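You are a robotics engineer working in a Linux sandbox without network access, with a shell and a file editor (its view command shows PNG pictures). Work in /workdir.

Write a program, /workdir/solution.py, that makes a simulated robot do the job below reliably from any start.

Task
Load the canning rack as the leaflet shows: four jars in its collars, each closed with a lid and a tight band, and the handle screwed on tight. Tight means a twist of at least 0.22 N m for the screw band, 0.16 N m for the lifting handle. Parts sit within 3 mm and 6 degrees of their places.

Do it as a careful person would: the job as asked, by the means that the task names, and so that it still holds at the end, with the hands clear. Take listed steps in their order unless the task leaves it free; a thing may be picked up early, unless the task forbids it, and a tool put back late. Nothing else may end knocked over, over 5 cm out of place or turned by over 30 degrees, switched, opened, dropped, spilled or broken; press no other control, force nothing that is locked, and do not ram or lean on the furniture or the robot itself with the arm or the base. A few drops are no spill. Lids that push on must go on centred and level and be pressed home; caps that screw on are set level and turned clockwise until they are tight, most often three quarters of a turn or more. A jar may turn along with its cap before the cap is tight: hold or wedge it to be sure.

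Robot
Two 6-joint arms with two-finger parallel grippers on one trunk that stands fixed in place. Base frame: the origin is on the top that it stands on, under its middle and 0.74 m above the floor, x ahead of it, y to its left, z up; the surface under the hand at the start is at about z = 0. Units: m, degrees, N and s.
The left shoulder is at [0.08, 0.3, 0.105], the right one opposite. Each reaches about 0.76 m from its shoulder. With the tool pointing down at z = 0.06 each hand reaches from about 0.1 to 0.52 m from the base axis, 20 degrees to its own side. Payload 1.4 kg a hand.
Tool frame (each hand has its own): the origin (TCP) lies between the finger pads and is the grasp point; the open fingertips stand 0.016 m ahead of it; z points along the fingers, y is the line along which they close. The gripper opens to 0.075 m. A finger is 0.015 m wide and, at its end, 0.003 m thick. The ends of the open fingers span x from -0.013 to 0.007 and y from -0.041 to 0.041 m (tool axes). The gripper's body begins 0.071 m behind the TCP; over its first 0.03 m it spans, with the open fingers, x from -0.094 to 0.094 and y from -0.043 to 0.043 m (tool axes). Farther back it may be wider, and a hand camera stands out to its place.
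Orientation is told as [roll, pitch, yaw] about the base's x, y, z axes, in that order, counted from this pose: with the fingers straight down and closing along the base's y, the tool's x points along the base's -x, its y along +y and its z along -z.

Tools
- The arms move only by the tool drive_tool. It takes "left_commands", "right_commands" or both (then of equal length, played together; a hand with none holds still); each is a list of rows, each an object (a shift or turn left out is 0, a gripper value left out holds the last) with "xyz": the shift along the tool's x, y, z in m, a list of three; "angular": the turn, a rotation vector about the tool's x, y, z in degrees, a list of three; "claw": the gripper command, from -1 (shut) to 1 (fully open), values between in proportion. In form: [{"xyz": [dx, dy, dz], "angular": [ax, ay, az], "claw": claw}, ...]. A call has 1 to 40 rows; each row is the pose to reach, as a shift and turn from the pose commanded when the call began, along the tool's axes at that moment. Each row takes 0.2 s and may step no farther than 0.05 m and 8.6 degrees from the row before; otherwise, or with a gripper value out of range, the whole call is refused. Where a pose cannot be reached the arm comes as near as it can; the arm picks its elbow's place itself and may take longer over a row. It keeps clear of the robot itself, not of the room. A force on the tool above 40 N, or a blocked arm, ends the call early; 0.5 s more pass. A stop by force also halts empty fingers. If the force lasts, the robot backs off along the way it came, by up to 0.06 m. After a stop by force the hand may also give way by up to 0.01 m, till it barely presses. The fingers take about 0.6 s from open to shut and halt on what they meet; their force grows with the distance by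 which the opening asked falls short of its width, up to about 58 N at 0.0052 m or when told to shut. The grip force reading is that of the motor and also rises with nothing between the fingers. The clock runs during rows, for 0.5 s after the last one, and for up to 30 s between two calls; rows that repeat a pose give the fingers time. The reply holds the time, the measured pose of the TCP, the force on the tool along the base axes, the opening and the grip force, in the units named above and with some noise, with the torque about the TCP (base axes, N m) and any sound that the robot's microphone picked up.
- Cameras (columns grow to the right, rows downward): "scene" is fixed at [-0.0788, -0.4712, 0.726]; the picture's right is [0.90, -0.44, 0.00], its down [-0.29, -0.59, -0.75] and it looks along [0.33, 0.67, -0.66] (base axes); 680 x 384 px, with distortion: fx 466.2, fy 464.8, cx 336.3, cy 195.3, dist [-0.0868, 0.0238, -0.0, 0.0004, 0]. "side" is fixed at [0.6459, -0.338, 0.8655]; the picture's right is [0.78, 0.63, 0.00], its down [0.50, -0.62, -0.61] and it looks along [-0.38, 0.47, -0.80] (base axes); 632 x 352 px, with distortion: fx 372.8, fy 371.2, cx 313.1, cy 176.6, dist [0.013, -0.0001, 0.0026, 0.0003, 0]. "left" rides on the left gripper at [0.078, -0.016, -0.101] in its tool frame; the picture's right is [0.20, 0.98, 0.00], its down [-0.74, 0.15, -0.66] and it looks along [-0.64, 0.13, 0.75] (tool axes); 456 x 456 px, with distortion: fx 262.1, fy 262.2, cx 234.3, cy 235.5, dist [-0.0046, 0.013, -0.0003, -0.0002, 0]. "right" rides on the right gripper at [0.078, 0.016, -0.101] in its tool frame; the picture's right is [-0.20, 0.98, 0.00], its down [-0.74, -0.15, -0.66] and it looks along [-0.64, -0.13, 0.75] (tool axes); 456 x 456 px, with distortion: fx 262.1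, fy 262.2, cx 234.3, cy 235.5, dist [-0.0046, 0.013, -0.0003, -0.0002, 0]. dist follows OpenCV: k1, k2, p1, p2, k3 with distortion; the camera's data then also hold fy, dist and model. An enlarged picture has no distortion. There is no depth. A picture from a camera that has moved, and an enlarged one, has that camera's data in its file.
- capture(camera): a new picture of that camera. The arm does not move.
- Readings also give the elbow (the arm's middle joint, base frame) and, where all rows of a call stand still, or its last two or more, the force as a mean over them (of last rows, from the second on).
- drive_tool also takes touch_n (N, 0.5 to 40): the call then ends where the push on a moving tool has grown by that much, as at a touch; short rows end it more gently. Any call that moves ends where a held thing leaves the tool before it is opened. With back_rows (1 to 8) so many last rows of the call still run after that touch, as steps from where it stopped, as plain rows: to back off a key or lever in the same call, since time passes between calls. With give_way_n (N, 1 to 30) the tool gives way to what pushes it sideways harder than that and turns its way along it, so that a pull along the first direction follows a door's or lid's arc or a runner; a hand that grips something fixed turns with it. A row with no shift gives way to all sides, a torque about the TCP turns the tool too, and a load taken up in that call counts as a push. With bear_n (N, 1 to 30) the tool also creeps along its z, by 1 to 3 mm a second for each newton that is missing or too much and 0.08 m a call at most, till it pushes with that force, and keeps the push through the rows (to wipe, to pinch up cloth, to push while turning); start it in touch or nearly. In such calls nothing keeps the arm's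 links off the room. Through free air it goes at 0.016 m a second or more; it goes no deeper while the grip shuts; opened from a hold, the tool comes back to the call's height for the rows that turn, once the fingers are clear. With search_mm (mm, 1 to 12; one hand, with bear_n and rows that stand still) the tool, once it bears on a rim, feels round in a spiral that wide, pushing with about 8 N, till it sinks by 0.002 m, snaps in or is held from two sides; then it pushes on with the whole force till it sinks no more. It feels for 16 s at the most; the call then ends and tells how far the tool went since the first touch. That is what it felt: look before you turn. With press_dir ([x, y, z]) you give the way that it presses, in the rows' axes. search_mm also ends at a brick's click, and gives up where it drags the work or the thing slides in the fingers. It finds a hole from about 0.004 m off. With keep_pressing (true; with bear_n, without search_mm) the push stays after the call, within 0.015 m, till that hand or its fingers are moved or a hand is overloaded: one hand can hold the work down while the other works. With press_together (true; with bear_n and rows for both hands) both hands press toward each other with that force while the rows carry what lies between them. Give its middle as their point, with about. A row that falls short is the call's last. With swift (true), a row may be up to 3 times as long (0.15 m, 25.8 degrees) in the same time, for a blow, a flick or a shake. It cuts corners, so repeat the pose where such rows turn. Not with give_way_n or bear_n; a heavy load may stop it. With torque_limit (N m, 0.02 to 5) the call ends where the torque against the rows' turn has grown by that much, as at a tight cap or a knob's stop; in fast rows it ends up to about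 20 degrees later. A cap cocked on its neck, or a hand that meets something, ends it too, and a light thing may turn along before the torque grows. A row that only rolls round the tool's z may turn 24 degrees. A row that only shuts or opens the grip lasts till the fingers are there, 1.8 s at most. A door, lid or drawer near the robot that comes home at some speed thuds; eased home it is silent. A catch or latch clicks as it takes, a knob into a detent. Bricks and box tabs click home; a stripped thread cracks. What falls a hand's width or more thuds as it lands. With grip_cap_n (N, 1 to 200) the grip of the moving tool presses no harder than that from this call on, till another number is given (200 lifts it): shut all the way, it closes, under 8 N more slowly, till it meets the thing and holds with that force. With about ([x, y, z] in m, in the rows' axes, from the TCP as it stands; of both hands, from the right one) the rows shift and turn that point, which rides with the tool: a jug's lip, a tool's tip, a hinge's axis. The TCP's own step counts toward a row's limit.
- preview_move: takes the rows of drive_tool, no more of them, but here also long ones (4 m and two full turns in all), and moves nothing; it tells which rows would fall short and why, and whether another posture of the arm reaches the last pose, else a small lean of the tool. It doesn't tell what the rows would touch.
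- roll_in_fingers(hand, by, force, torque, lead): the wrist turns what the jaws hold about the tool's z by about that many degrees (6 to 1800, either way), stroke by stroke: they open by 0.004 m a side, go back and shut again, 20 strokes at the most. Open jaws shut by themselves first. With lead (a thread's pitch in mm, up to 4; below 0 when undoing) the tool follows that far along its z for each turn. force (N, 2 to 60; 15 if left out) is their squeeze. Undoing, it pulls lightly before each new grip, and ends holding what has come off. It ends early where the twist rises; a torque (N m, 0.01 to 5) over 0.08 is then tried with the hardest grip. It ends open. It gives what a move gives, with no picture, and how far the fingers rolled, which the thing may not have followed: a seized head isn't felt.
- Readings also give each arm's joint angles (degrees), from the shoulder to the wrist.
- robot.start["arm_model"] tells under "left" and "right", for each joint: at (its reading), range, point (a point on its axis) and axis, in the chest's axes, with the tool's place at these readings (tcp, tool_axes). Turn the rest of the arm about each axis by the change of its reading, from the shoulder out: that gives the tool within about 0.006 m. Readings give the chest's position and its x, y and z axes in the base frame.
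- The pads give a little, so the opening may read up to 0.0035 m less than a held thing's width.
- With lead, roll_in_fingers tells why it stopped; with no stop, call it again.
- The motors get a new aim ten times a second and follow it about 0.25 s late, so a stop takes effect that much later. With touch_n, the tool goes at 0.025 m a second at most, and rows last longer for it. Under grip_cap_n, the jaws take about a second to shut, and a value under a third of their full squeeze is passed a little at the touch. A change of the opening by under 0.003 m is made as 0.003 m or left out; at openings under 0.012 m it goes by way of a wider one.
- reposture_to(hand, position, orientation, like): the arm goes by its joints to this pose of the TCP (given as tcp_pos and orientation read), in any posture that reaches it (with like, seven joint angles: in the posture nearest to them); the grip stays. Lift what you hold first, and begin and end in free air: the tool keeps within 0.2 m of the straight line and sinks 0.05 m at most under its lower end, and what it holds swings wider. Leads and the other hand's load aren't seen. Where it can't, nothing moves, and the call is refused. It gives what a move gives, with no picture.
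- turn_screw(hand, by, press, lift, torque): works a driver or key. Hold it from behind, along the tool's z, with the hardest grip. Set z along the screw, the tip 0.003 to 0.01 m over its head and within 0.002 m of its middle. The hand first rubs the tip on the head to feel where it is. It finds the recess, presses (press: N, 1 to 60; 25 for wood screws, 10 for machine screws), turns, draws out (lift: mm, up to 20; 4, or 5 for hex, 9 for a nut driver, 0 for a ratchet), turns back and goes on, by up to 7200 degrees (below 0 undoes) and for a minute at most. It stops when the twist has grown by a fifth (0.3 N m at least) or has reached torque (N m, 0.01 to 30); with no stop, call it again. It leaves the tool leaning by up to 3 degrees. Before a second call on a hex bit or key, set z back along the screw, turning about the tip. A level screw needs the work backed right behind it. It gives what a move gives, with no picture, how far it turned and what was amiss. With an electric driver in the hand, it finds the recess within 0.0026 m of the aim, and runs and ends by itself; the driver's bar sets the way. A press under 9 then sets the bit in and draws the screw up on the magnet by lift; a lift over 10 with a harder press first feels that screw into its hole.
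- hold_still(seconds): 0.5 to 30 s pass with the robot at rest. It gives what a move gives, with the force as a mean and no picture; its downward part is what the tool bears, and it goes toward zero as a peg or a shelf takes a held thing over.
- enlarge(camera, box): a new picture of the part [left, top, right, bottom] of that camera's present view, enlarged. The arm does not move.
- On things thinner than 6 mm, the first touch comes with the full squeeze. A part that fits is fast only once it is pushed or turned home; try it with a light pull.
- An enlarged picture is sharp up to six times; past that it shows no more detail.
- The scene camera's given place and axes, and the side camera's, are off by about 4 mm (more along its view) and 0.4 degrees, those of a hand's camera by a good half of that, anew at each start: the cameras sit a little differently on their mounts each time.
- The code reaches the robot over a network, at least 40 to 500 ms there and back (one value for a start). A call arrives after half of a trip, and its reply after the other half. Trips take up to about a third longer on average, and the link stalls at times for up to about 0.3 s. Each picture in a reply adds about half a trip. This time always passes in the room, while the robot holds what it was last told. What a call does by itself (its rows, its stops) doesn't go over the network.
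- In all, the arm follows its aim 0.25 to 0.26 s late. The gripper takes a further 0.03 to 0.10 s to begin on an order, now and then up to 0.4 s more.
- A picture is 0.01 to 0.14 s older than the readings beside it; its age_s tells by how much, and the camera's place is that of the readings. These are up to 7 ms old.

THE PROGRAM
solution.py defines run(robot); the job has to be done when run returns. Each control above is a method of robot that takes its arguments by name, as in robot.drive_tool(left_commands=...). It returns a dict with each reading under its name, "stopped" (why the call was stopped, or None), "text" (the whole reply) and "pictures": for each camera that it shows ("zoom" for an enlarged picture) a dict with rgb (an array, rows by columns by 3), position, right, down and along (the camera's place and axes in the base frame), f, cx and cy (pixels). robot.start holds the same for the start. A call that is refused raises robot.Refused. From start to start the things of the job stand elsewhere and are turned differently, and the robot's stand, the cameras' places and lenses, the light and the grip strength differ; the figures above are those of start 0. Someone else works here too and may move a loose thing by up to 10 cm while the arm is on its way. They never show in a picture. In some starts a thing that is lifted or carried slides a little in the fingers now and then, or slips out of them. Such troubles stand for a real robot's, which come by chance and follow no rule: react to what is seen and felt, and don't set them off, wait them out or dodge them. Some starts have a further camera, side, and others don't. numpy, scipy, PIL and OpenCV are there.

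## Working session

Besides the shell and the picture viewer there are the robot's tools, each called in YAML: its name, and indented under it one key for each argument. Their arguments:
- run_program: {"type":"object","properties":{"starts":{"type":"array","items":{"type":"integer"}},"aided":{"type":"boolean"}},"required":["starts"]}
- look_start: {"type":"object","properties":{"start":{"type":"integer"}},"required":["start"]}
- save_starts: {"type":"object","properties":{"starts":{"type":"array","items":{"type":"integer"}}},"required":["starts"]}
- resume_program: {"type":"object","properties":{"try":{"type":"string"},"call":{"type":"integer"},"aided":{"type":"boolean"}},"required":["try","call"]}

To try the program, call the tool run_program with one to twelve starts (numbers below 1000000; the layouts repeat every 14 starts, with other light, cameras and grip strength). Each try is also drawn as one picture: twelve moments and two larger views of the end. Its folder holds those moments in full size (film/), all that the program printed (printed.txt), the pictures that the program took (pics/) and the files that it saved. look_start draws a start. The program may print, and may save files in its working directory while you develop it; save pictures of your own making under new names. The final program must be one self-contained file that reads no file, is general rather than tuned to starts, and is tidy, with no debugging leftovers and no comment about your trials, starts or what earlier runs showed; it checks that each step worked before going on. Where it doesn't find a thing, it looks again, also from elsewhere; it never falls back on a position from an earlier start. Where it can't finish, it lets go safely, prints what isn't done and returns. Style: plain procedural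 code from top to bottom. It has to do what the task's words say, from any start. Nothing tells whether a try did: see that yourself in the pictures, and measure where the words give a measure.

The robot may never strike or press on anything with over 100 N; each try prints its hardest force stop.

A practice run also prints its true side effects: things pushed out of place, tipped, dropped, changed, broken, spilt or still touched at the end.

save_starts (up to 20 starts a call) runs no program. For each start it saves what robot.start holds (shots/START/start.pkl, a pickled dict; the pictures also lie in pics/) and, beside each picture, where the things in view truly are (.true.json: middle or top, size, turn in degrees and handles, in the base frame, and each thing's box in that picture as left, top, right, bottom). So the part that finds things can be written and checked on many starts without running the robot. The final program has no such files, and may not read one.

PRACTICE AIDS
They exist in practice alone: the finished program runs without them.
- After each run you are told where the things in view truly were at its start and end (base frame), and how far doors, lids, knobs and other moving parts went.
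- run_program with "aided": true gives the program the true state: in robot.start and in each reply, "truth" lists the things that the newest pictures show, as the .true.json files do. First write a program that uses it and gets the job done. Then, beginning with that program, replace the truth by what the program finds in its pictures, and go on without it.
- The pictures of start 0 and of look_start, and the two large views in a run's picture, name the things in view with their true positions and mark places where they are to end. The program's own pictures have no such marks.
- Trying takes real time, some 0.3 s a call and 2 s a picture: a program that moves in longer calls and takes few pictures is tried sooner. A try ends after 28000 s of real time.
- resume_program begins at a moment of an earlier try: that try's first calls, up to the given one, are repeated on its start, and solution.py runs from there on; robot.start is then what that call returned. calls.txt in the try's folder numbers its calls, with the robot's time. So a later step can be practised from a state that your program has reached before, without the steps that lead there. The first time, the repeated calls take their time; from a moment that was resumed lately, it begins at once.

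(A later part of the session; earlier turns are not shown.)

```bash
cd /workdir && cat src/p5_calib.py src/p6_survey.py src/p9_run.py dev.py
```

```text
# ---------------------------------------------------------------- calibration

# Usual value and spread of an arm's errors: joint offsets, base tilt, base shift, camera shift, camera turn.
ERROR_UNITS = np.r_[[np.radians(1)] * 8, [0.001] * 6, [np.radians(1)] * 3]
ERROR_MEAN = ERROR_UNITS * [0, -0.1, 0.1, 0, 0, 0, -0.15, -0.7, 0, 0, -0.7, 0, 0, 1, 0, 0, 0]
ERROR_SPREAD = ERROR_UNITS * [0.4, 0.3, 0.4, 2, 1.6, 2.4, 0.2, 0.2, 10, 3, 1, 2.5, 1.5, 1.5, 0.15, 0.15, 0.1]


def fit_errors(sightings, rack):
    """The arms' errors and the rack's pose that best explain the sightings, and how badly they do.

    sightings holds for each hand a list of pairs: the read pose, and the rack's pose in the camera.
    """
    def unpack(values):
        return (dict(zip(sightings, ERROR_MEAN + values[3:].reshape(-1, 17))),
                (rack[0] + [values[0], values[1], 0], turn(UP * values[2]) @ rack[1]))

    def misfit(values):
        errors, placed = unpack(values)
        terms = [(own - ERROR_MEAN) / ERROR_SPREAD for own in errors.values()]
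        for hand, own in errors.items():
            mount = camera_mount(hand, own)
            for read, seen in sightings[hand]:
                position, axes = compose(compose(true_pose(hand, own, read), mount), seen)
                twist = turn_between(placed[1], axes)
                twist[2] = wrap(4 * twist[2]) / 4
                terms += [(position - placed[0]) / 0.0005, twist / np.radians(0.15)]
        return np.concatenate(terms)

    scale = np.r_[0.01, 0.01, 0.03, np.tile(ERROR_SPREAD, len(sightings))]
    fit = least_squares(misfit, 0 * scale, x_scale=scale, loss="soft_l1", f_scale=2)
    return *unpack(fit.x), np.sqrt(np.mean(fit.fun ** 2))


def calibration_views(arm, centre):
    """Five unlike poses from which the hand's camera sees the rack."""
    least = np.clip(140 * (bearing(arm["hand"], centre)[1] - 0.37), 0, 35)
    return [within_reach(arm, looking_pose(arm, centre, height + least / 1500, np.radians(lean + least),
                                           np.radians(twist), np.radians(20 - least / 4)))
            for height, lean, twist in ((0.12, 5, 0), (0.115, 0, 75), (0.14, 25, 0), (0.115, 0, -75), (0.105, 0, 0))]


def sight_rack_all_round(world, arm):
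    """Sightings of the rack from five poses, or at a pinch four, that agree with each other; else None."""
    sightings = []
    for count in range(15):
        travel(world, arm, calibration_views(arm, world["rack"][0])[count % 5])
        drive(arm, [{}])
        view = look(arm)
        seen = sight_rack(view, world["rack"][0], 0.2, world["rack"], False)
        if seen is None:
            continue
        world["rack"] = levelled(seen)
        sightings = sightings[-4:] + [(view["read"], compose(invert(view["pose"]), seen))]
        for agreeing in [sightings] * (len(sightings) == 5) + list(combinations(sightings, 4)) * (count > 8):
            if fit_errors({arm["hand"]: agreeing}, world["rack"])[2] < 1.5:
                return agreeing
    return None


def calibrate(world):
    """Find both arms' errors on the rack. An arm looks anew if the rack was moved since its turn."""
    arms, sightings = world["arms"], {}
    for hand in sorted(HANDS, key=lambda hand: bearing(hand, world["rack"][0])[1]) * 3:
        found = sight_rack_all_round(world, arms[hand])
        if found:
            sightings[hand] = found
        if len(sightings) == 2:
            errors, rack, misfit = fit_errors(sightings, world["rack"])
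            if misfit < 1.5:
                world["rack"] = rack
                for name in HANDS:
                    arms[name]["errors"] = errors[name]
                return True
    return False


# ---------------------------------------------------------------- surveying the bench

def look_from(world, arm, pose):
    travel(world, arm, pose, OPENING)
    view = look(arm)
    world["views"].append(view)
    if world["calibrated"]:
        note_bench(world, view)
        note_parts(world, view)
    else:
        world["chroma"][arm["hand"]] = bench_chroma([each for each in world["views"] if each["hand"] == arm["hand"]])
        note_bench(world, view)
    draw_map(world)


def survey(world, arm, inner, outer):
    """Look from near the arm's base and from farther out, at these swings; outward only where there is room."""
    stances = [(swing, [(0.15, 0.16, 5)]) for swing in inner]
    stances += [(swing, [(0.33 + min(swing + 45, 0) / 700, 0.17, 10), (0.28, 0.2, 20), (0.22, 0.22, 30)]) for swing in outer]
    for swing, choices in stances:
        poses = [stance(arm["hand"], swing, *choice) for choice in choices]
        poses = [pose for pose in poses if swing <= 0 or over_bench(world, arm, pose)]
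        if poses:
            look_from(world, arm, poses[0])


def first_sight_of_rack(world):
    for view in world["views"]:
        seen = sight_rack(view, on_level(view, [[view["lens"][0, 2], view["lens"][1, 2] / 2]], 0)[0], 0.2)
        if seen:
            yield levelled(seen)


def get_bearings(world):
    """Find the rack, calibrate both arms on it, and map the bench and the loose parts."""
    for shift in (0, 12, -12):
        for arm in world["arms"].values():
            survey(world, arm, [], [shift, shift - 35, shift - 60])
            survey(world, arm, np.add([-75, -38, 0, 25, 50, 75, 100], shift), [])
        seen = list(first_sight_of_rack(world))
        if seen:
            world["rack"] = seen[-1]
            if calibrate(world):
                break
    else:
        raise RuntimeError("the rack was not found")
    world["calibrated"] = True
    world["bare"][:] = False
    for view in world["views"]:
        arm = world["arms"][view["hand"]]
        view["pose"] = compose(true_pose(arm["hand"], arm["errors"], view["read"]), camera_mount(arm["hand"], arm["errors"]))
        note_bench(world, view)
    for view in world["views"]:
        note_parts(world, view)
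    draw_map(world)
    for arm in world["arms"].values():
        survey(world, arm, [], [30, 60, 90])


def loose_parts(world, kind, count):
    """The likeliest loose parts of a kind, that many at most; the bench is searched again if there are none."""
    for arm, shift in [(arm, shift) for shift in (15, 0, 8) for arm in world["arms"].values()] + [(None, None)]:
        parts = sorted((part for part in world["parts"] if part["kind"] == kind), key=lambda part: -part["merit"])
        if parts or arm is None:
            return parts[:count]
        survey(world, arm, np.add([90, 55, 20, -15, -50, -85], shift), np.add([-65, -35, -5, 25, 55, 80], shift))


# ---------------------------------------------------------------- keeping track of the rack

def rack_score(world, view, shifts, twists, slack):
    """How well the view bears out the tops in the four collars, with the rack shifted and twisted."""
    total = 0
    for slot, top in enumerate(world["load"]):
        arm = slot_foot(world, slot, top) - world["rack"][0]
        places = world["rack"][0] + shifts + arm + np.multiply.outer(twists, np.cross(UP, arm))
        total = total + outline_score(view, top, places, UP, slack) / 4
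    return total


def track_rack(world, view):
    """Follow a small move of the rack. Returns whether it was seen."""
    def score(values, slack):
        return rack_score(world, view, values * [0.0015, 0.0015, 0], values[:, 2] * 0.015, slack)

    values, best = climb(score, 3, 2.0)
    if best > 0.2:
        world["rack"] = world["rack"][0] + values * [0.0015, 0.0015, 0], turn(UP * values[2] * 0.015) @ world["rack"][1]
    return best > 0.2


def track_stud(world, view):
    """Find the rack's middle exactly, from the holes round the stud. Returns whether they were seen."""
    place, axes = world["rack"]
    pixels = find_holes(view, place, 0.04)
    if len(pixels) < 4:
        return False
    offsets = ((on_level(view, pixels, PLATE_TOP) - place) @ axes)[:, :2] % HOLE_PITCH - HOLE_PITCH / 2
    agreeing = max((np.linalg.norm(offsets - offset, axis=1) < 0.0015 for offset in offsets), key=sum)
    if agreeing.sum() >= 4:
        world["rack"] = place + axes[:, :2] @ offsets[agreeing].mean(0), axes
    return agreeing.sum() >= 4


def seek_rack(world, view):
    """Search the view widely for the rack with its load. Returns whether it was found."""
    step = 0.002
    grid = level_grid(world["rack"][0], 0.2, step)
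    layers = {top: np.array([outline_score(view, top, row + UP * SEAT[top], UP, 2.0) for row in grid.reshape(67, -1, 3)])
              .reshape(grid.shape[:2]) for top in set(world["load"])}
    choices = []
    for twist in np.radians(np.arange(-44, 45, 2)):
        axes = turn(UP * twist) @ world["rack"][1]
        scores = np.sort([ndimage.shift(layers[top], -place[:2] / step, order=1)
                          for top, place in zip(world["load"], collar_places((np.zeros(3), axes)))], 0)
        best = np.unravel_index(scores.sum(0).argmax(), grid.shape[:2])
        choices.append((scores.sum(0)[best], scores[1][best], grid[best], axes))
    _, third_best, place, axes = max(choices, key=lambda choice: choice[0])
    if third_best < 0.25:
        return False
    world["rack"] = place, axes
    track_rack(world, view)
    return True


def find_rack_again(world, arm):
    """Look for the rack from above, and from round about where it last stood. Returns the view that has it."""
    direction = bearing(arm["hand"], world["rack"][0])[0]
    for offset in np.r_[np.zeros((1, 3)), circle(0.07, 6)] @ turn(UP * direction).T:
        lean = np.radians(np.clip(140 * (bearing(arm["hand"], world["rack"][0] + offset)[1] - 0.22), 15, 45))
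        height = 0.19 if world["handle_on"] or (arm["held"] and arm["held"]["kind"] == "handle") else 0.17
        travel(world, arm, within_reach(arm, looking_pose(arm, world["rack"][0] + offset, height, lean, 0, np.radians(15))))
        view = look(arm)
        if seek_rack(world, view):
            return view
    raise RuntimeError("the rack was lost from sight")


# ---------------------------------------------------------------- the job

def make_world(robot):
    nothing = np.zeros(MAP_GRID.shape[:2])
    return {"arms": make_arms(robot), "rack": None, "calibrated": False, "views": [], "chroma": {}, "parts": [],
            "bare": nothing > 0, "to_tall": nothing, "to_low": nothing, "failed": [],
            "load": ["collar"] * 4, "handle_on": False, "tight": set()}


def left_to_do(world):
    """What is not done yet, in the leaflet's order."""
    stack = ["collar", "jar", "lid", "band"]
    missing = [kind for kind in stack for top in world["load"] if stack.index(top) < stack.index(kind) and kind != "band"]
    return missing + ["band"] * len({0, 1, 2, 3} - world["tight"]) + ["handle"] * ("handle" not in world["tight"])


def take_next_step(world):
    kind = left_to_do(world)[0]
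    loose = [slot for slot, top in enumerate(world["load"]) if top == "band" and slot not in world["tight"]]
    if not world["calibrated"]:
        get_bearings(world)
    elif loose:
        screw_band(world, loose[0])
    elif kind == "handle":
        mount_handle(world)
    else:
        fill_slot(world, kind)


def free_hands(world):
    """Set down whatever is held, and draw both arms away from the work."""
    for arm in world["arms"].values():
        if arm["held"]:
            set_aside(world, arm, arm)
    for arm in world["arms"].values():
        park(world, arm)


def work(world, troubles):
    """Take step after step. Returns why the job cannot be finished, or None when it is done."""
    failures = 0
    for _ in range(60):
        try:
            if failures:
                free_hands(world)
            take_next_step(world)
            failures = 0
        except troubles as trouble:
            failures += 1
            if failures == 3:
                return str(trouble)
        if not left_to_do(world):
            return None
    return "too many attempts failed"


def run(robot):
    world = make_world(robot)
    troubles = (RuntimeError, robot.Refused)
    reason = work(world, troubles)
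    if reason:
        print(f"Not finished, as {reason}. Still to be fitted: {', '.join(left_to_do(world))}.")
    else:
        print("The rack is loaded: four jars with lids and tight bands, and the handle is tight.")
    try:
        free_hands(world)
    except troubles as trouble:
        print(f"The hands could not be drawn clear, as {trouble}.")


# ================================================================ DEV ONLY
import pickle, time, os, traceback
np.set_printoptions(suppress=True,linewidth=250,precision=1)
_LOG=open('log.txt','a')
D={'calls':0,'truth':[],'T':None,'t':0,'depth':0,'n':0}
NAMES={'jar':'currant jelly jar','lid':'sealing lid','band':'screw band','handle':'lifting handle','rack':'canning rack'}
def log(*a):
    print(f"[{D['calls']:4d} {D['t']:6.1f}]"+'  '*D['depth'],*a,file=_LOG,flush=True)
def mm(p): return np.round(np.asarray(p,float)*1000,1)
class Spy:
    def __init__(s,robot): s.r=robot; s.start=robot.start; s.Refused=robot.Refused
    def __getattr__(s,n):
        f=getattr(s.r,n)
        def g(**k):
            D['calls']+=1
            r=f(**k)
            if r.get('truth') and n in('capture','enlarge'): D['truth']=r['truth']
            if 'time_s' in r: D['t']=r['time_s']
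            if r.get('stopped') and not ('touch_n' in k and 'changed by as much' in r['stopped']): log('   STOP',{a:b for a,b in k.items() if 'commands' not in a and a!='press_dir'},r['stopped'][:150])
            if D.get('all') and n=='drive_tool':
                for h in HANDS:
                    if h+'_commands' in k: log('   >',h[0],len(k[h+'_commands']),mm(r[h+'_tcp_pos']),r[h+'_orientation'],'F',r[h+'_contact_force'],'M',r[h+'_moment'],'w',r[h+'_gripper_width'],{a:b for a,b in k.items() if 'commands' not in a and a!='press_dir'},(r['stopped'] or '')[:90])
            snd=[(a,b) for a,b in r.items() if 'sound' in a and b]
            if snd: log('   SOUND',snd)
            return r
        return g
def tnear(kind,p):
    c=[t for t in D['truth'] if t['name']==NAMES[kind]]
    if not c or D['T'] is None: return None
    for t in c: t['c']=D['T'][0]+D['T'][1]@np.array(t['centre'])
    return min(c,key=lambda t:np.linalg.norm(t['c']-p))
def centre_of(part):
    k=part['kind']; return part['place']+part['axis']*(HANDLE_LENGTH/2 if k=='handle' else HEIGHT.get(k,0)/2)
def desc(part):
    if part is None: return 'None'
    part={**part,'kind':{'knob':'handle','socket':'handle'}.get(part['kind'],part['kind'])}
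    c=centre_of(part); t=tnear(part['kind'],c) if part['kind'] in NAMES else None
    s=f"{part['kind']}@{mm(part['place'])} sc {part.get('score',0):.2f}"
    if part['axis'][2]<0.9999: s+=f" ax {np.round(part['axis'],3).tolist()}"
    if part['kind']=='stud':
        t=tnear('rack',c); return s+(f" err {mm(c-t['c'])[:2]}" if t else '')
    if t: s+=f" err {mm(c-t['c'])} tilt {t['tilt']} yaw {t['yaw']}"
    return s
def pdesc(arm,pose):
    return f"{arm['hand'][0]} {mm(pose[0])} q {np.round(np.degrees(joints_for(arm,pose)))} lean {np.degrees(np.arccos(np.clip(-pose[1][2,2],-1,1))):.0f}"
def status(arm,tag=''):
    log(tag,pdesc(arm,tcp_pose(arm)),'F',reading(arm,'contact_force'),'M',reading(arm,'moment'),'w',reading(arm,'gripper_width'),'g',reading(arm,'grasp_force'))
def keep(name,view,**kw):
    os.makedirs('views',exist_ok=True); D['n']+=1
    v={k:x for k,x in view.items() if k not in('edges','mask')}; v['rgb']=v['rgb'].astype(np.uint8); v.update(kw); v['truth']=D['truth']; v['T']=D['T']
    pickle.dump(v,open(f"views/{D['calls']:04d}_{name}.pkl",'wb'))
def checkpoint(world):
    w={k:v for k,v in world.items() if k not in('arms','views')}; w['views']=[]
    w['arms']={h:{k:v for k,v in a.items() if k!='robot'} for h,a in world['arms'].items()}
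    for k in('to_tall','to_low'): w[k]=w[k].astype(np.float32)
    os.makedirs('ckpt',exist_ok=True); pickle.dump((w,dict(D)),open(f"ckpt/{D['calls']}.pkl",'wb')); log('CKPT',D['calls'],world['load'])
def restore(robot,f):
    w,d=pickle.load(open(f,'rb')); D.update(d); D['depth']=0
    for a in w['arms'].values(): a['robot']=robot
    return w
def wrap_fn(name,before=None,after=None):
    if name not in globals(): return
    f=globals()[name]
    def g(*a,**k):
        if before: before(*a,**k)
        D['depth']+=1; t0=time.process_time()
        try: r=f(*a,**k)
        finally: D['depth']-=1
        D['cpu']=time.process_time()-t0
        if after: after(r,*a,**k)
        return r
    globals()[name]=g
def after_cal(r,world):
    rk=world['rack']; log('calibrated',r,mm(rk[0]),np.degrees(np.arctan2(rk[1][1,0],rk[1][0,0])))
    t=[t for t in D['truth'] if t['name']==NAMES['rack']]
    if t and r:
        t=t[0]; R=turn(UP*wrap(4*(np.arctan2(rk[1][1,0],rk[1][0,0])-np.radians(t['yaw'])))/4)
        R=np.eye(3) if np.abs(R[1,0])<0.012 else R
        D['T']=(rk[0]-R@at_height(t['centre'],0),R); log('frame',mm(D['T'][0]),np.degrees(R[1,0]))
def after_bear(r,world):
    for p in sorted(world['parts'],key=lambda p:p['kind']): log('  part',p['kind'],mm(p['place']),round(p['merit'],2))
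wrap_fn('calibrate',None,after_cal)
wrap_fn('fit_errors',None,lambda r,s,k:log('fit',list(s),mm(r[1][0]),round(r[2],2)))
wrap_fn('get_bearings',None,after_bear)
wrap_fn('next_errand',lambda w,*a:checkpoint(w),lambda r,*a:log('errand',r[0]['kind'],mm(r[0]['place']),pdesc(r[1],r[2]),'slot',r[3],f"cpu {D['cpu']:.1f}"))
wrap_fn('pick_up',None,lambda r,w,arm,*a:status(arm,f'pick_up {r}'))
wrap_fn('put_in_slot',None,lambda r,w,arm,*a:log('put_in_slot',r))
wrap_fn('set_aside',lambda *a:log('set_aside'))
wrap_fn('let_slip',lambda w,arm:status(arm,'let_slip'))
wrap_fn('find_rack_again',lambda *a:log('find_rack_again'),lambda r,w,a:log('rack',mm(w['rack'][0])))
wrap_fn('track_rack',None,lambda r,w,v:log('track_rack',mm(w['rack'][0]),(lambda t:mm(w['rack'][0]-t['c'])[:2] if t else '')(tnear('rack',w['rack'][0]))))
wrap_fn('track_stud',None,lambda r,w,v:(log('track_stud',r,mm(w['rack'][0]),(lambda t:mm(w['rack'][0]-t['c'])[:2] if t else '')(tnear('rack',w['rack'][0]))),keep('stud',v,rack=w['rack'])))
wrap_fn('sits_on_stud',None,lambda r,*a:log('sits_on_stud',r,[(t['centre'],t['tilt']) for t in D['truth'] if 'lifting' in t['name'] or 'rack' in t['name']]))
wrap_fn('sits_in_slot',None,lambda r,*a:log('sits',r))
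wrap_fn('measure_held',lambda arm:log('held',mm(arm['held']['place'])),lambda r,arm:log('held',mm(arm['held']['place'])))
wrap_fn('lower',lambda arm,pose,c:log('lower to',pdesc(arm,pose)),lambda r,arm,*a:status(arm,f'left {r*1000:.1f}'))
wrap_fn('settle',None,lambda r,arm,*a,**k:r>0.0012 and log('settle left',mm(r)))
wrap_fn('screw_band',lambda w,*a:checkpoint(w))
wrap_fn('turner_for',None,lambda r,*a:log('turner',r[0]['hand'],np.degrees(r[1:])))
wrap_fn('turn_about',None,lambda r,arm,*a,**k:status(arm,'turned'))
wrap_fn('wedge_and_turn',None,lambda r,arm,*a:status(arm,f'wedge {r}'))
wrap_fn('feel_home',None,lambda r,arm,*a:(status(arm,f'feel_home {r*1000:.1f}'),log(arm['reply']['text'][:400].replace('\n',' | ')) if D.get('text') else 0))
wrap_fn('mount_handle',lambda w:checkpoint(w))
wrap_fn('shaft_grip',None,lambda r,w,arm,h:log('shaft_grip',round(r[0],2),pdesc(arm,r[1]) if r[1] else None))
wrap_fn('meeting',None,lambda r,w,g,t:log('meeting',r and (pdesc(g,r[0]),pdesc(t,r[1])),f"cpu {D['cpu']:.1f}"))
wrap_fn('hand_over',None,lambda r,w,g,t:(status(t,f'hand_over {r}'),checkpoint(w)))
wrap_fn('put_on_stud',None,lambda r,w,a,*x:status(a,f'put_on_stud {r}'))
wrap_fn('screw_down',None,lambda r,a,*x:log('screwed down'))
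_step=take_next_step
def take_next_step(world):
    try: _step(world)
    except Exception: log(traceback.format_exc()[-600:]); raise
wrap_fn('loose_parts',lambda w,k,c:any(p['kind']==k for p in w['parts']) or log('SEARCH',k))
def after_fit(r,view,part,*a,**k):
    if view['lens'][0,0]>290: log('fit',desc(r),'moved',mm(r['place']-part['place'])); keep('fit',view,guess=part,part=r)
wrap_fn('fit_part',None,after_fit)
wrap_fn('note_parts',None,lambda r,w,v:keep('note',v,parts=[dict(p) for p in w['parts']]) if D.get('notes') else None)
_run=run
def run(robot):
    try: main(Spy(robot))
    except Exception as e:
        log(traceback.format_exc()); print('EXC',repr(e))
    log('END')
```

```bash
cd /workdir && cat src/p7_carry.py
```

```text
# ---------------------------------------------------------------- choosing grips

LEANS = np.radians([0, 10, -10, 20, 28, 36])
ROLLS = np.radians(np.arange(-112, 113, 16))
HOVER = {"jar": 0.135, "lid": 0.118, "band": 0.118, "handle": 0.118}
COSTLY = 12
DETOUR = {"jar": 3, "lid": 6, "band": 1.5, "handle": 3}  # the cost of setting a part down for the other arm
UNDER = {"jar": "collar", "lid": "jar", "band": "lid"}


def tip_height(pose, opening):
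    """The height of the lowest corner of the fingertips."""
    tips = np.concatenate([(FINGER_CORNERS[:4] + [0, opening / 2, 0]) * [1, side, 1] for side in (-1, 1)])
    return pose[0][2] + (tips @ pose[1][2]).min()


def grip_pose(part, axes):
    """The pose with these axes in which a part is gripped, drawn back as far as the bench demands."""
    grip = GRIPS[part["kind"]]
    position = part["place"] + part["axis"] * grip["height"] - axes[:, 2] * grip["ahead"]
    bench = part["place"][2] if part["place"][2] < 0.005 else 0
    if part["kind"] == "handle":  # the fingers' slanted edges need room on the shaft
        position += part["axis"] * 0.009 * np.sign(part["axis"] @ axes[:, 0])
    return position + axes[:, 2] * max(bench - tip_height((position, axes), grip["opening"]), 0) / axes[2, 2], axes


def held_by(pose, part, grip=None):
    """The part in the frame of a tool at this pose, whose axes are kept as those that hold it level."""
    return {**moved_part(invert(pose), part), "level": pose[1], "grip": grip or part["kind"]}


def way_up(arm, pose, kind):
    """The highest pose straight above this one that the arm reaches, and the pose to hover at."""
    height = max(HOVER[kind], pose[0][2] + 0.04)
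    above = [(at_height(pose[0], z), pose[1]) for z in np.linspace(height, pose[0][2] + 0.035, 7)]
    back = 0.5 * (height - pose[0][2]) * pose[1][:, 2] * [1, 1, 0] / pose[1][2, 2]
    return (next((each for each in above if reaches(arm, each, 0.04)), None),
            within_reach(arm, (at_height(pose[0] + back, height), pose[1])))


def pose_cost(world, arm, obstacles, pose, held):
    """How crowded and how strained the way down to a pose is, with open fingers and with the part in them."""
    room = joint_room(joints_for(arm, pose))
    above, hover = way_up(arm, pose, held["kind"]) if room > 0.05 else (None, None)
    if above is None:
        return np.inf
    balls = tool_balls(arm, GRIPS[held["kind"]]["opening"], held)
    way = joint_path([joints_for(arm, each) for each in (pose, above, hover)], np.radians(12))
    costs = [crowding(world, obstacles, arm_balls(arm, q, balls)) for q in way[1:]]
    costs.append(crowding(world, obstacles, arm_balls(arm, way[0], hand_balls(arm["hand"], GRIPS[held["kind"]]["opening"]))))
    failures = sum(np.linalg.norm(pose[0] - other[0]) < 0.02 and np.linalg.norm(turn_between(pose[1], other[1])) < 0.5
                   for other in world["failed"])
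    return max(costs) + max(1 - room / 0.2, 0) + 0.1 * abs(way[0][5]) + 5 * apart(above[0], hover[0]) + 1.5 * failures


def best_pose(world, arm, held, middle):
    """The least cost of having the held part level with its middle at a point, and the pose for that."""
    obstacles = obstacles_for(world, arm, middle, parked=True)
    yaw = bearing(arm["hand"], middle)[0] - np.arctan2(-held["level"][0, 1], held["level"][1, 1])
    poses = [(middle - axes @ middle_of(held), axes) for axes in (turn(UP * (yaw + roll)) @ held["level"] for roll in ROLLS)]
    return min(((pose_cost(world, arm, obstacles, pose, held), pose) for pose in poses), key=lambda choice: choice[0])


def grip_choices(world, part):
    """For each arm and lean: the arm, the cost of holding an upright part where it is, and the pose."""
    return [(arm, *best_pose(world, arm, held_by(grip_pose(part, tool_axes(0, lean)), part), part["place"]))
            for arm in world["arms"].values() for lean in LEANS]


def next_errand(world, kind, slots):
    """The part to fetch next, the arm and pose to grip it with, and its slot; no slot means: bring it nearer."""
    parts = loose_parts(world, kind, len(slots))
    if not parts:
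        raise RuntimeError(f"no further {kind} was found")
    sources = [grip_choices(world, part) for part in parts]
    targets = [grip_choices(world, upright(kind, slot_foot(world, slot, kind))) for slot in slots]
    leaning = np.tile((LEANS / np.radians(20)) ** 2 + 0.3 * (LEANS != 0), 2)
    errands = {}
    for i, source in enumerate(sources):
        lifting = leaning + [cost for _, cost, _ in source]
        for j, target in enumerate(targets):
            direct = lifting + [cost for _, cost, _ in target]
            detour = lifting.min() + min(leaning + [cost for _, cost, _ in target]) + DETOUR[kind]
            best = direct.argmin() if direct.min() <= detour else lifting.argmin()
            errands[i, j] = (min(direct.min(), detour, 1000), lifting[best] - leaning[best], leaning[best],
                             (parts[i], source[best][0], source[best][2], slots[j] if direct.min() <= detour else None))
    pairs = zip(*linear_sum_assignment([[errands[i, j][0] for j in range(len(slots))] for i in range(len(parts))]))
    _, lifting, _, errand = min((errands[pair] for pair in pairs), key=lambda each: each[1] - 0.5 * each[2])
    if lifting > COSTLY:
        raise RuntimeError(f"no {kind} can be gripped without knocking something")
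    return errand


def free_spot(world, arms, kind):
    """The roomiest place on the bench that these arms reach well."""
    room = np.minimum(np.minimum(world["to_low"], world["to_tall"] - 0.05), 0.12)
    for x, y, radius, top in obstacles_for(world, arms[0])[0]:
        room = np.minimum(room, np.hypot(MAP_GRID[..., 0] - x, MAP_GRID[..., 1] - y) - radius - min(top, 0.1) / 3)
    room = np.minimum(room, 0.09 if kind == "handle" else 0.065)
    for arm in arms:
        distance = np.linalg.norm(MAP_GRID - arm_base(arm["hand"]), axis=2)
        room -= np.maximum(0.12 - MAP_GRID[..., 0], 0)
        room -= 0.4 * np.maximum(distance - 0.41, 0) + 0.02 * np.abs(distance - 0.3) + (distance > 0.5)
    return MAP_GRID[np.unravel_index(room.argmax(), room.shape)]


# ---------------------------------------------------------------- picking up and setting down

def raised(pose, by):
    return pose[0] + UP * by, pose[1]


def holds(arm, grip=None):
    """Whether the fingers stand as far apart as the held part is wide."""
    return abs(reading(arm, "gripper_width") - GRIPS[grip or arm["held"]["grip"]]["width"]) < 0.0045


def rise(arm, kind):
    """Go straight up and on to the hovering height. Returns why it stopped, or None."""
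    now = tcp_pose(arm)
    above, hover = way_up(arm, now, kind)
    steps = [] if above is None else [(position, now[1]) for position in np.linspace(now[0], above[0], 4)[1:]]
    return follow(arm, [joints_for(arm, pose) for pose in steps + [hover]], 0.018)


def look_round(world, arm):
    view = look(arm)
    note_bench(world, view)
    note_parts(world, view)
    draw_map(world)
    return view


def let_slip(world, arm):
    """The part has left the fingers: open them and see where it went."""
    kind, arm["held"] = arm["held"]["kind"], None
    set_fingers(arm, OPENING)
    here = at_height(tcp_pose(arm)[0], 0)
    travel(world, arm, within_reach(arm, looking_pose(arm, here, 0.17, np.radians(15))))
    look_round(world, arm)
    if kind in UNDER and over_rack(world, here, 0.05):
        view = find_rack_again(world, arm)
        for slot in open_slots(world, kind):
            seen = fit_resting(view, upright(kind, set_down_place(world, slot, kind)))
            if seen["score"] > LEAST_SCORE[kind] and has_colour(view, colours_in(world, view), kind, seen["place"]):
                world["load"][slot] = kind


def pick_up(world, arm, part, pose):
    """Grip a loose part and lift it. Returns whether it is in the hand."""
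    kind, grip = part["kind"], GRIPS[part["kind"]]
    held = held_by(pose, part)
    above, hover = way_up(arm, pose, kind)
    travel(world, arm, hover, grip["opening"])
    if not over_rack(world, part["place"]):
        forget(world, part)
        look_round(world, arm)
        part = next((other for other in world["parts"] if other["kind"] == kind and apart(other["place"], part["place"]) < 0.012), None)
    world["failed"].append(pose)
    if part is None or pose_cost(world, arm, obstacles_for(world, arm, middle_of(part)), pose, held) > 2 * COSTLY:
        return False
    top = HEIGHT.get(kind, 0.012)
    clear = part["place"][2] + top + 0.011 - tip_height(pose, grip["opening"])
    slide(arm, above)
    slide(arm, raised(grip_pose(part, pose[1]), clear))
    view = look_at(arm, middle_of(part) + UP * 0.7 * top, 0.07 if kind == "handle" else 0.045)
    seen = fit_resting(view, part, kind != "jar")
    if seen["score"] > 0.25:
        twist = np.cross(moved_part(pose, held)["axis"], seen["axis"])[2]
        pose = grip_pose(seen, turn(UP * twist) @ pose[1])
        to_bench = tip_height(pose, grip["opening"]) < 0.0045
        settle(arm, raised(pose, clear))
        left = creep(arm, pose, -UP, 0.003 * to_bench)
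        if left < 0.005:
            settle(arm, raised(pose, (left + 0.0005) * to_bench), 0.0012, 2)
            set_fingers(arm, 0, grip_cap_n=grip["force"])
            if holds(arm, kind):
                forget(world, part)
                arm["held"] = held_by(pose, seen)
                if not rise(arm, kind) and holds(arm):
                    world["failed"].pop()
                    return True
                let_slip(world, arm)
                return False
            set_fingers(arm, grip["opening"])
    rise(arm, kind)
    forget(world, part)
    look_round(world, arm)
    return False


def measure_held(arm):
    """See where exactly the held part sits in the fingers."""
    pose = tcp_pose(arm)
    part = moved_part(pose, arm["held"])
    if part["kind"] == "handle":
        view = {**look_at(arm, middle_of(part), 0.055), "held": None}
        knob = fit_knob(view, part, pose[1].T[:2])
        seen = fit_socket(view, knob if knob["score"] > 0.12 else part, pose[1].T[:2])
    else:
        view = {**look_at(arm, part["place"] + 0.6 * UP * HEIGHT[part["kind"]], 0.045), "held": None}
        seen = fit_part(view, part, depth=True)
    if seen["score"] > 0.25:
        arm["held"] = moved_part(invert(pose), seen)


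def lower(arm, pose, clear):
    """Come to rest that far above a pose, then go down till it touches. Returns the height left."""
    slide(arm, raised(pose, clear), 0.015)
    settle(arm, raised(pose, clear), 0.0005)
    return creep(arm, pose, -UP, 0.003)


def feel_home(arm, pose):
    """Feel round for the opening with a held part that rests on a rim. Returns the height left."""
    drive(arm, [{}] * 3, bear_n=4, search_mm=4, press_dir=(-UP @ tcp_pose(arm)[1]).tolist())
    drive(arm, [{}] * 8, give_way_n=1)
    return tcp_pose(arm)[0][2] - pose[0][2]


def let_go(arm):
    """Open the fingers and go up. Returns the part as it was left."""
    part = moved_part(tcp_pose(arm), arm["held"])
    arm["held"] = None
    set_fingers(arm, min(GRIPS[part["grip"]]["width"] + 0.016, OPENING))
    rise(arm, part["kind"])
    return part


def set_aside(world, arm, taker):
    """Set the held part down on a free spot of the bench where the arm taker reaches it."""
    held = arm["held"]
    slope = (held["level"] @ held["axis"])[2]
    height = slope * HANDLE_LENGTH / 2 + 0.009 * (1 - slope) if held["kind"] == "handle" else 0
    cost, pose = best_pose(world, arm, held, at_height(free_spot(world, [arm, taker], held["kind"]), height))
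    if cost > COSTLY:
        cost, pose = best_pose(world, arm, held, at_height(free_spot(world, [arm], held["kind"]), height))
    above, hover = way_up(arm, pose, held["kind"])
    if travel(world, arm, hover) or slide(arm, above or hover) or not holds(arm):
        return let_slip(world, arm)
    lower(arm, pose, 0.02)
    world["parts"].append({**let_go(arm), "merit": 0})
    look_round(world, arm)


def open_slots(world, kind):
    return [slot for slot, top in enumerate(world["load"]) if top == UNDER[kind]]


def set_down_place(world, slot, kind):
    return slot_foot(world, slot, kind) + UP * THREAD_TRAVEL * (kind == "band")


def look_into_slot(world, arm, slot, hover):
    """What is topmost in the slot, seen from beside it so that the held part hides none of it; or None."""
    sides = [within_reach(arm, (hover[0] + side * 0.06 * hover[1][:, 1] - 0.012 * hover[1][:, 0] * [1, 1, 0], hover[1]))
             for side in (-1, 1)]
    obstacles, balls = obstacles_for(world, arm, parked=True), tool_balls(arm)
    pose = min(sides, key=lambda side: crowding(world, obstacles, arm_balls(arm, joints_for(arm, side), balls))
               + 10 * apart(side[0], world["rack"][0]) - 30 * abs((side[0] - hover[0]) @ hover[1][:, 1]))
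    if travel(world, arm, pose):
        return None
    track_rack(world, look(arm))
    top = upright(world["load"][slot], slot_foot(world, slot, world["load"][slot]))
    seen = fit_resting(look_at(arm, top["place"] + UP * HEIGHT[top["kind"]], 0.045), top)
    return seen if seen["score"] > 0.28 else None


def put_in_slot(world, arm, slot):
    """Put the held part into its place in the rack. Returns whether it is seen to sit there."""
    kind, under = arm["held"]["kind"], world["load"][slot]
    seat = set_down_place(world, slot, kind)[2]
    for _ in range(4):
        cost, pose = best_pose(world, arm, arm["held"], set_down_place(world, slot, kind))
        if cost > COSTLY or not holds(arm):
            break
        above, hover = way_up(arm, pose, kind)
        below = look_into_slot(world, arm, slot, hover)
        if not holds(arm):
            break
        if below is None:
            find_rack_again(world, arm)
            continue
        if slide(arm, hover):
            continue
        measure_held(arm)
        pose = at_height(below["place"], seat) - pose[1] @ arm["held"]["place"], pose[1]
        slide(arm, above)
        left = lower(arm, pose, SEAT[under] + HEIGHT[under] + 0.008 - seat)
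        if kind != "lid" and 0.003 < left < 0.025 and holds(arm):
            left = feel_home(arm, pose)
        if left < (0.004 if kind == "band" else 0.007) and holds(arm):
            let_go(arm)
            return sits_in_slot(world, arm, slot, upright(kind, at_height(below["place"], seat)))
        world["failed"].append(pose)
        rise(arm, kind)
    if holds(arm):
        set_aside(world, arm, nearer_arm(world, world["rack"][0]))
    else:
        let_slip(world, arm)
    return False


def sits_in_slot(world, arm, slot, part):
    """Check a part that was just let go. One that sits askew is listed as loose, to be taken again."""
    view = look_at(arm, part["place"] + UP * HEIGHT[part["kind"]], 0.06)
    places = level_grid(part["place"], 0.015, 0.001).reshape(-1, 3)
    best = places[outline_score(view, part["kind"], places, UP, 4).argmax()]
    seen = fit_part(view, upright(part["kind"], best), depth=part["kind"] != "jar")
    if seen["score"] < 0.25 or not has_colour(view, colours_in(world, view), part["kind"], seen["place"]):
        look_round(world, arm)
        return False
    if apart(seen["place"], part["place"]) > 0.003 or seen["place"][2] > part["place"][2] + 0.004:
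        world["parts"].append({**seen, "merit": 2})
        return False
    world["load"][slot] = part["kind"]
    return True


def nearer_arm(world, point):
    return min(world["arms"].values(), key=lambda arm: bearing(arm["hand"], point)[1])


def fill_slot(world, kind):
    """Fetch one part of this kind and put it into the rack, or at least nearer to it."""
    part, arm, pose, slot = next_errand(world, kind, open_slots(world, kind))
    if not pick_up(world, arm, part, pose):
        return
    if slot is None:
        set_aside(world, arm, nearer_arm(world, world["rack"][0]))
    else:
        put_in_slot(world, arm, slot)
```

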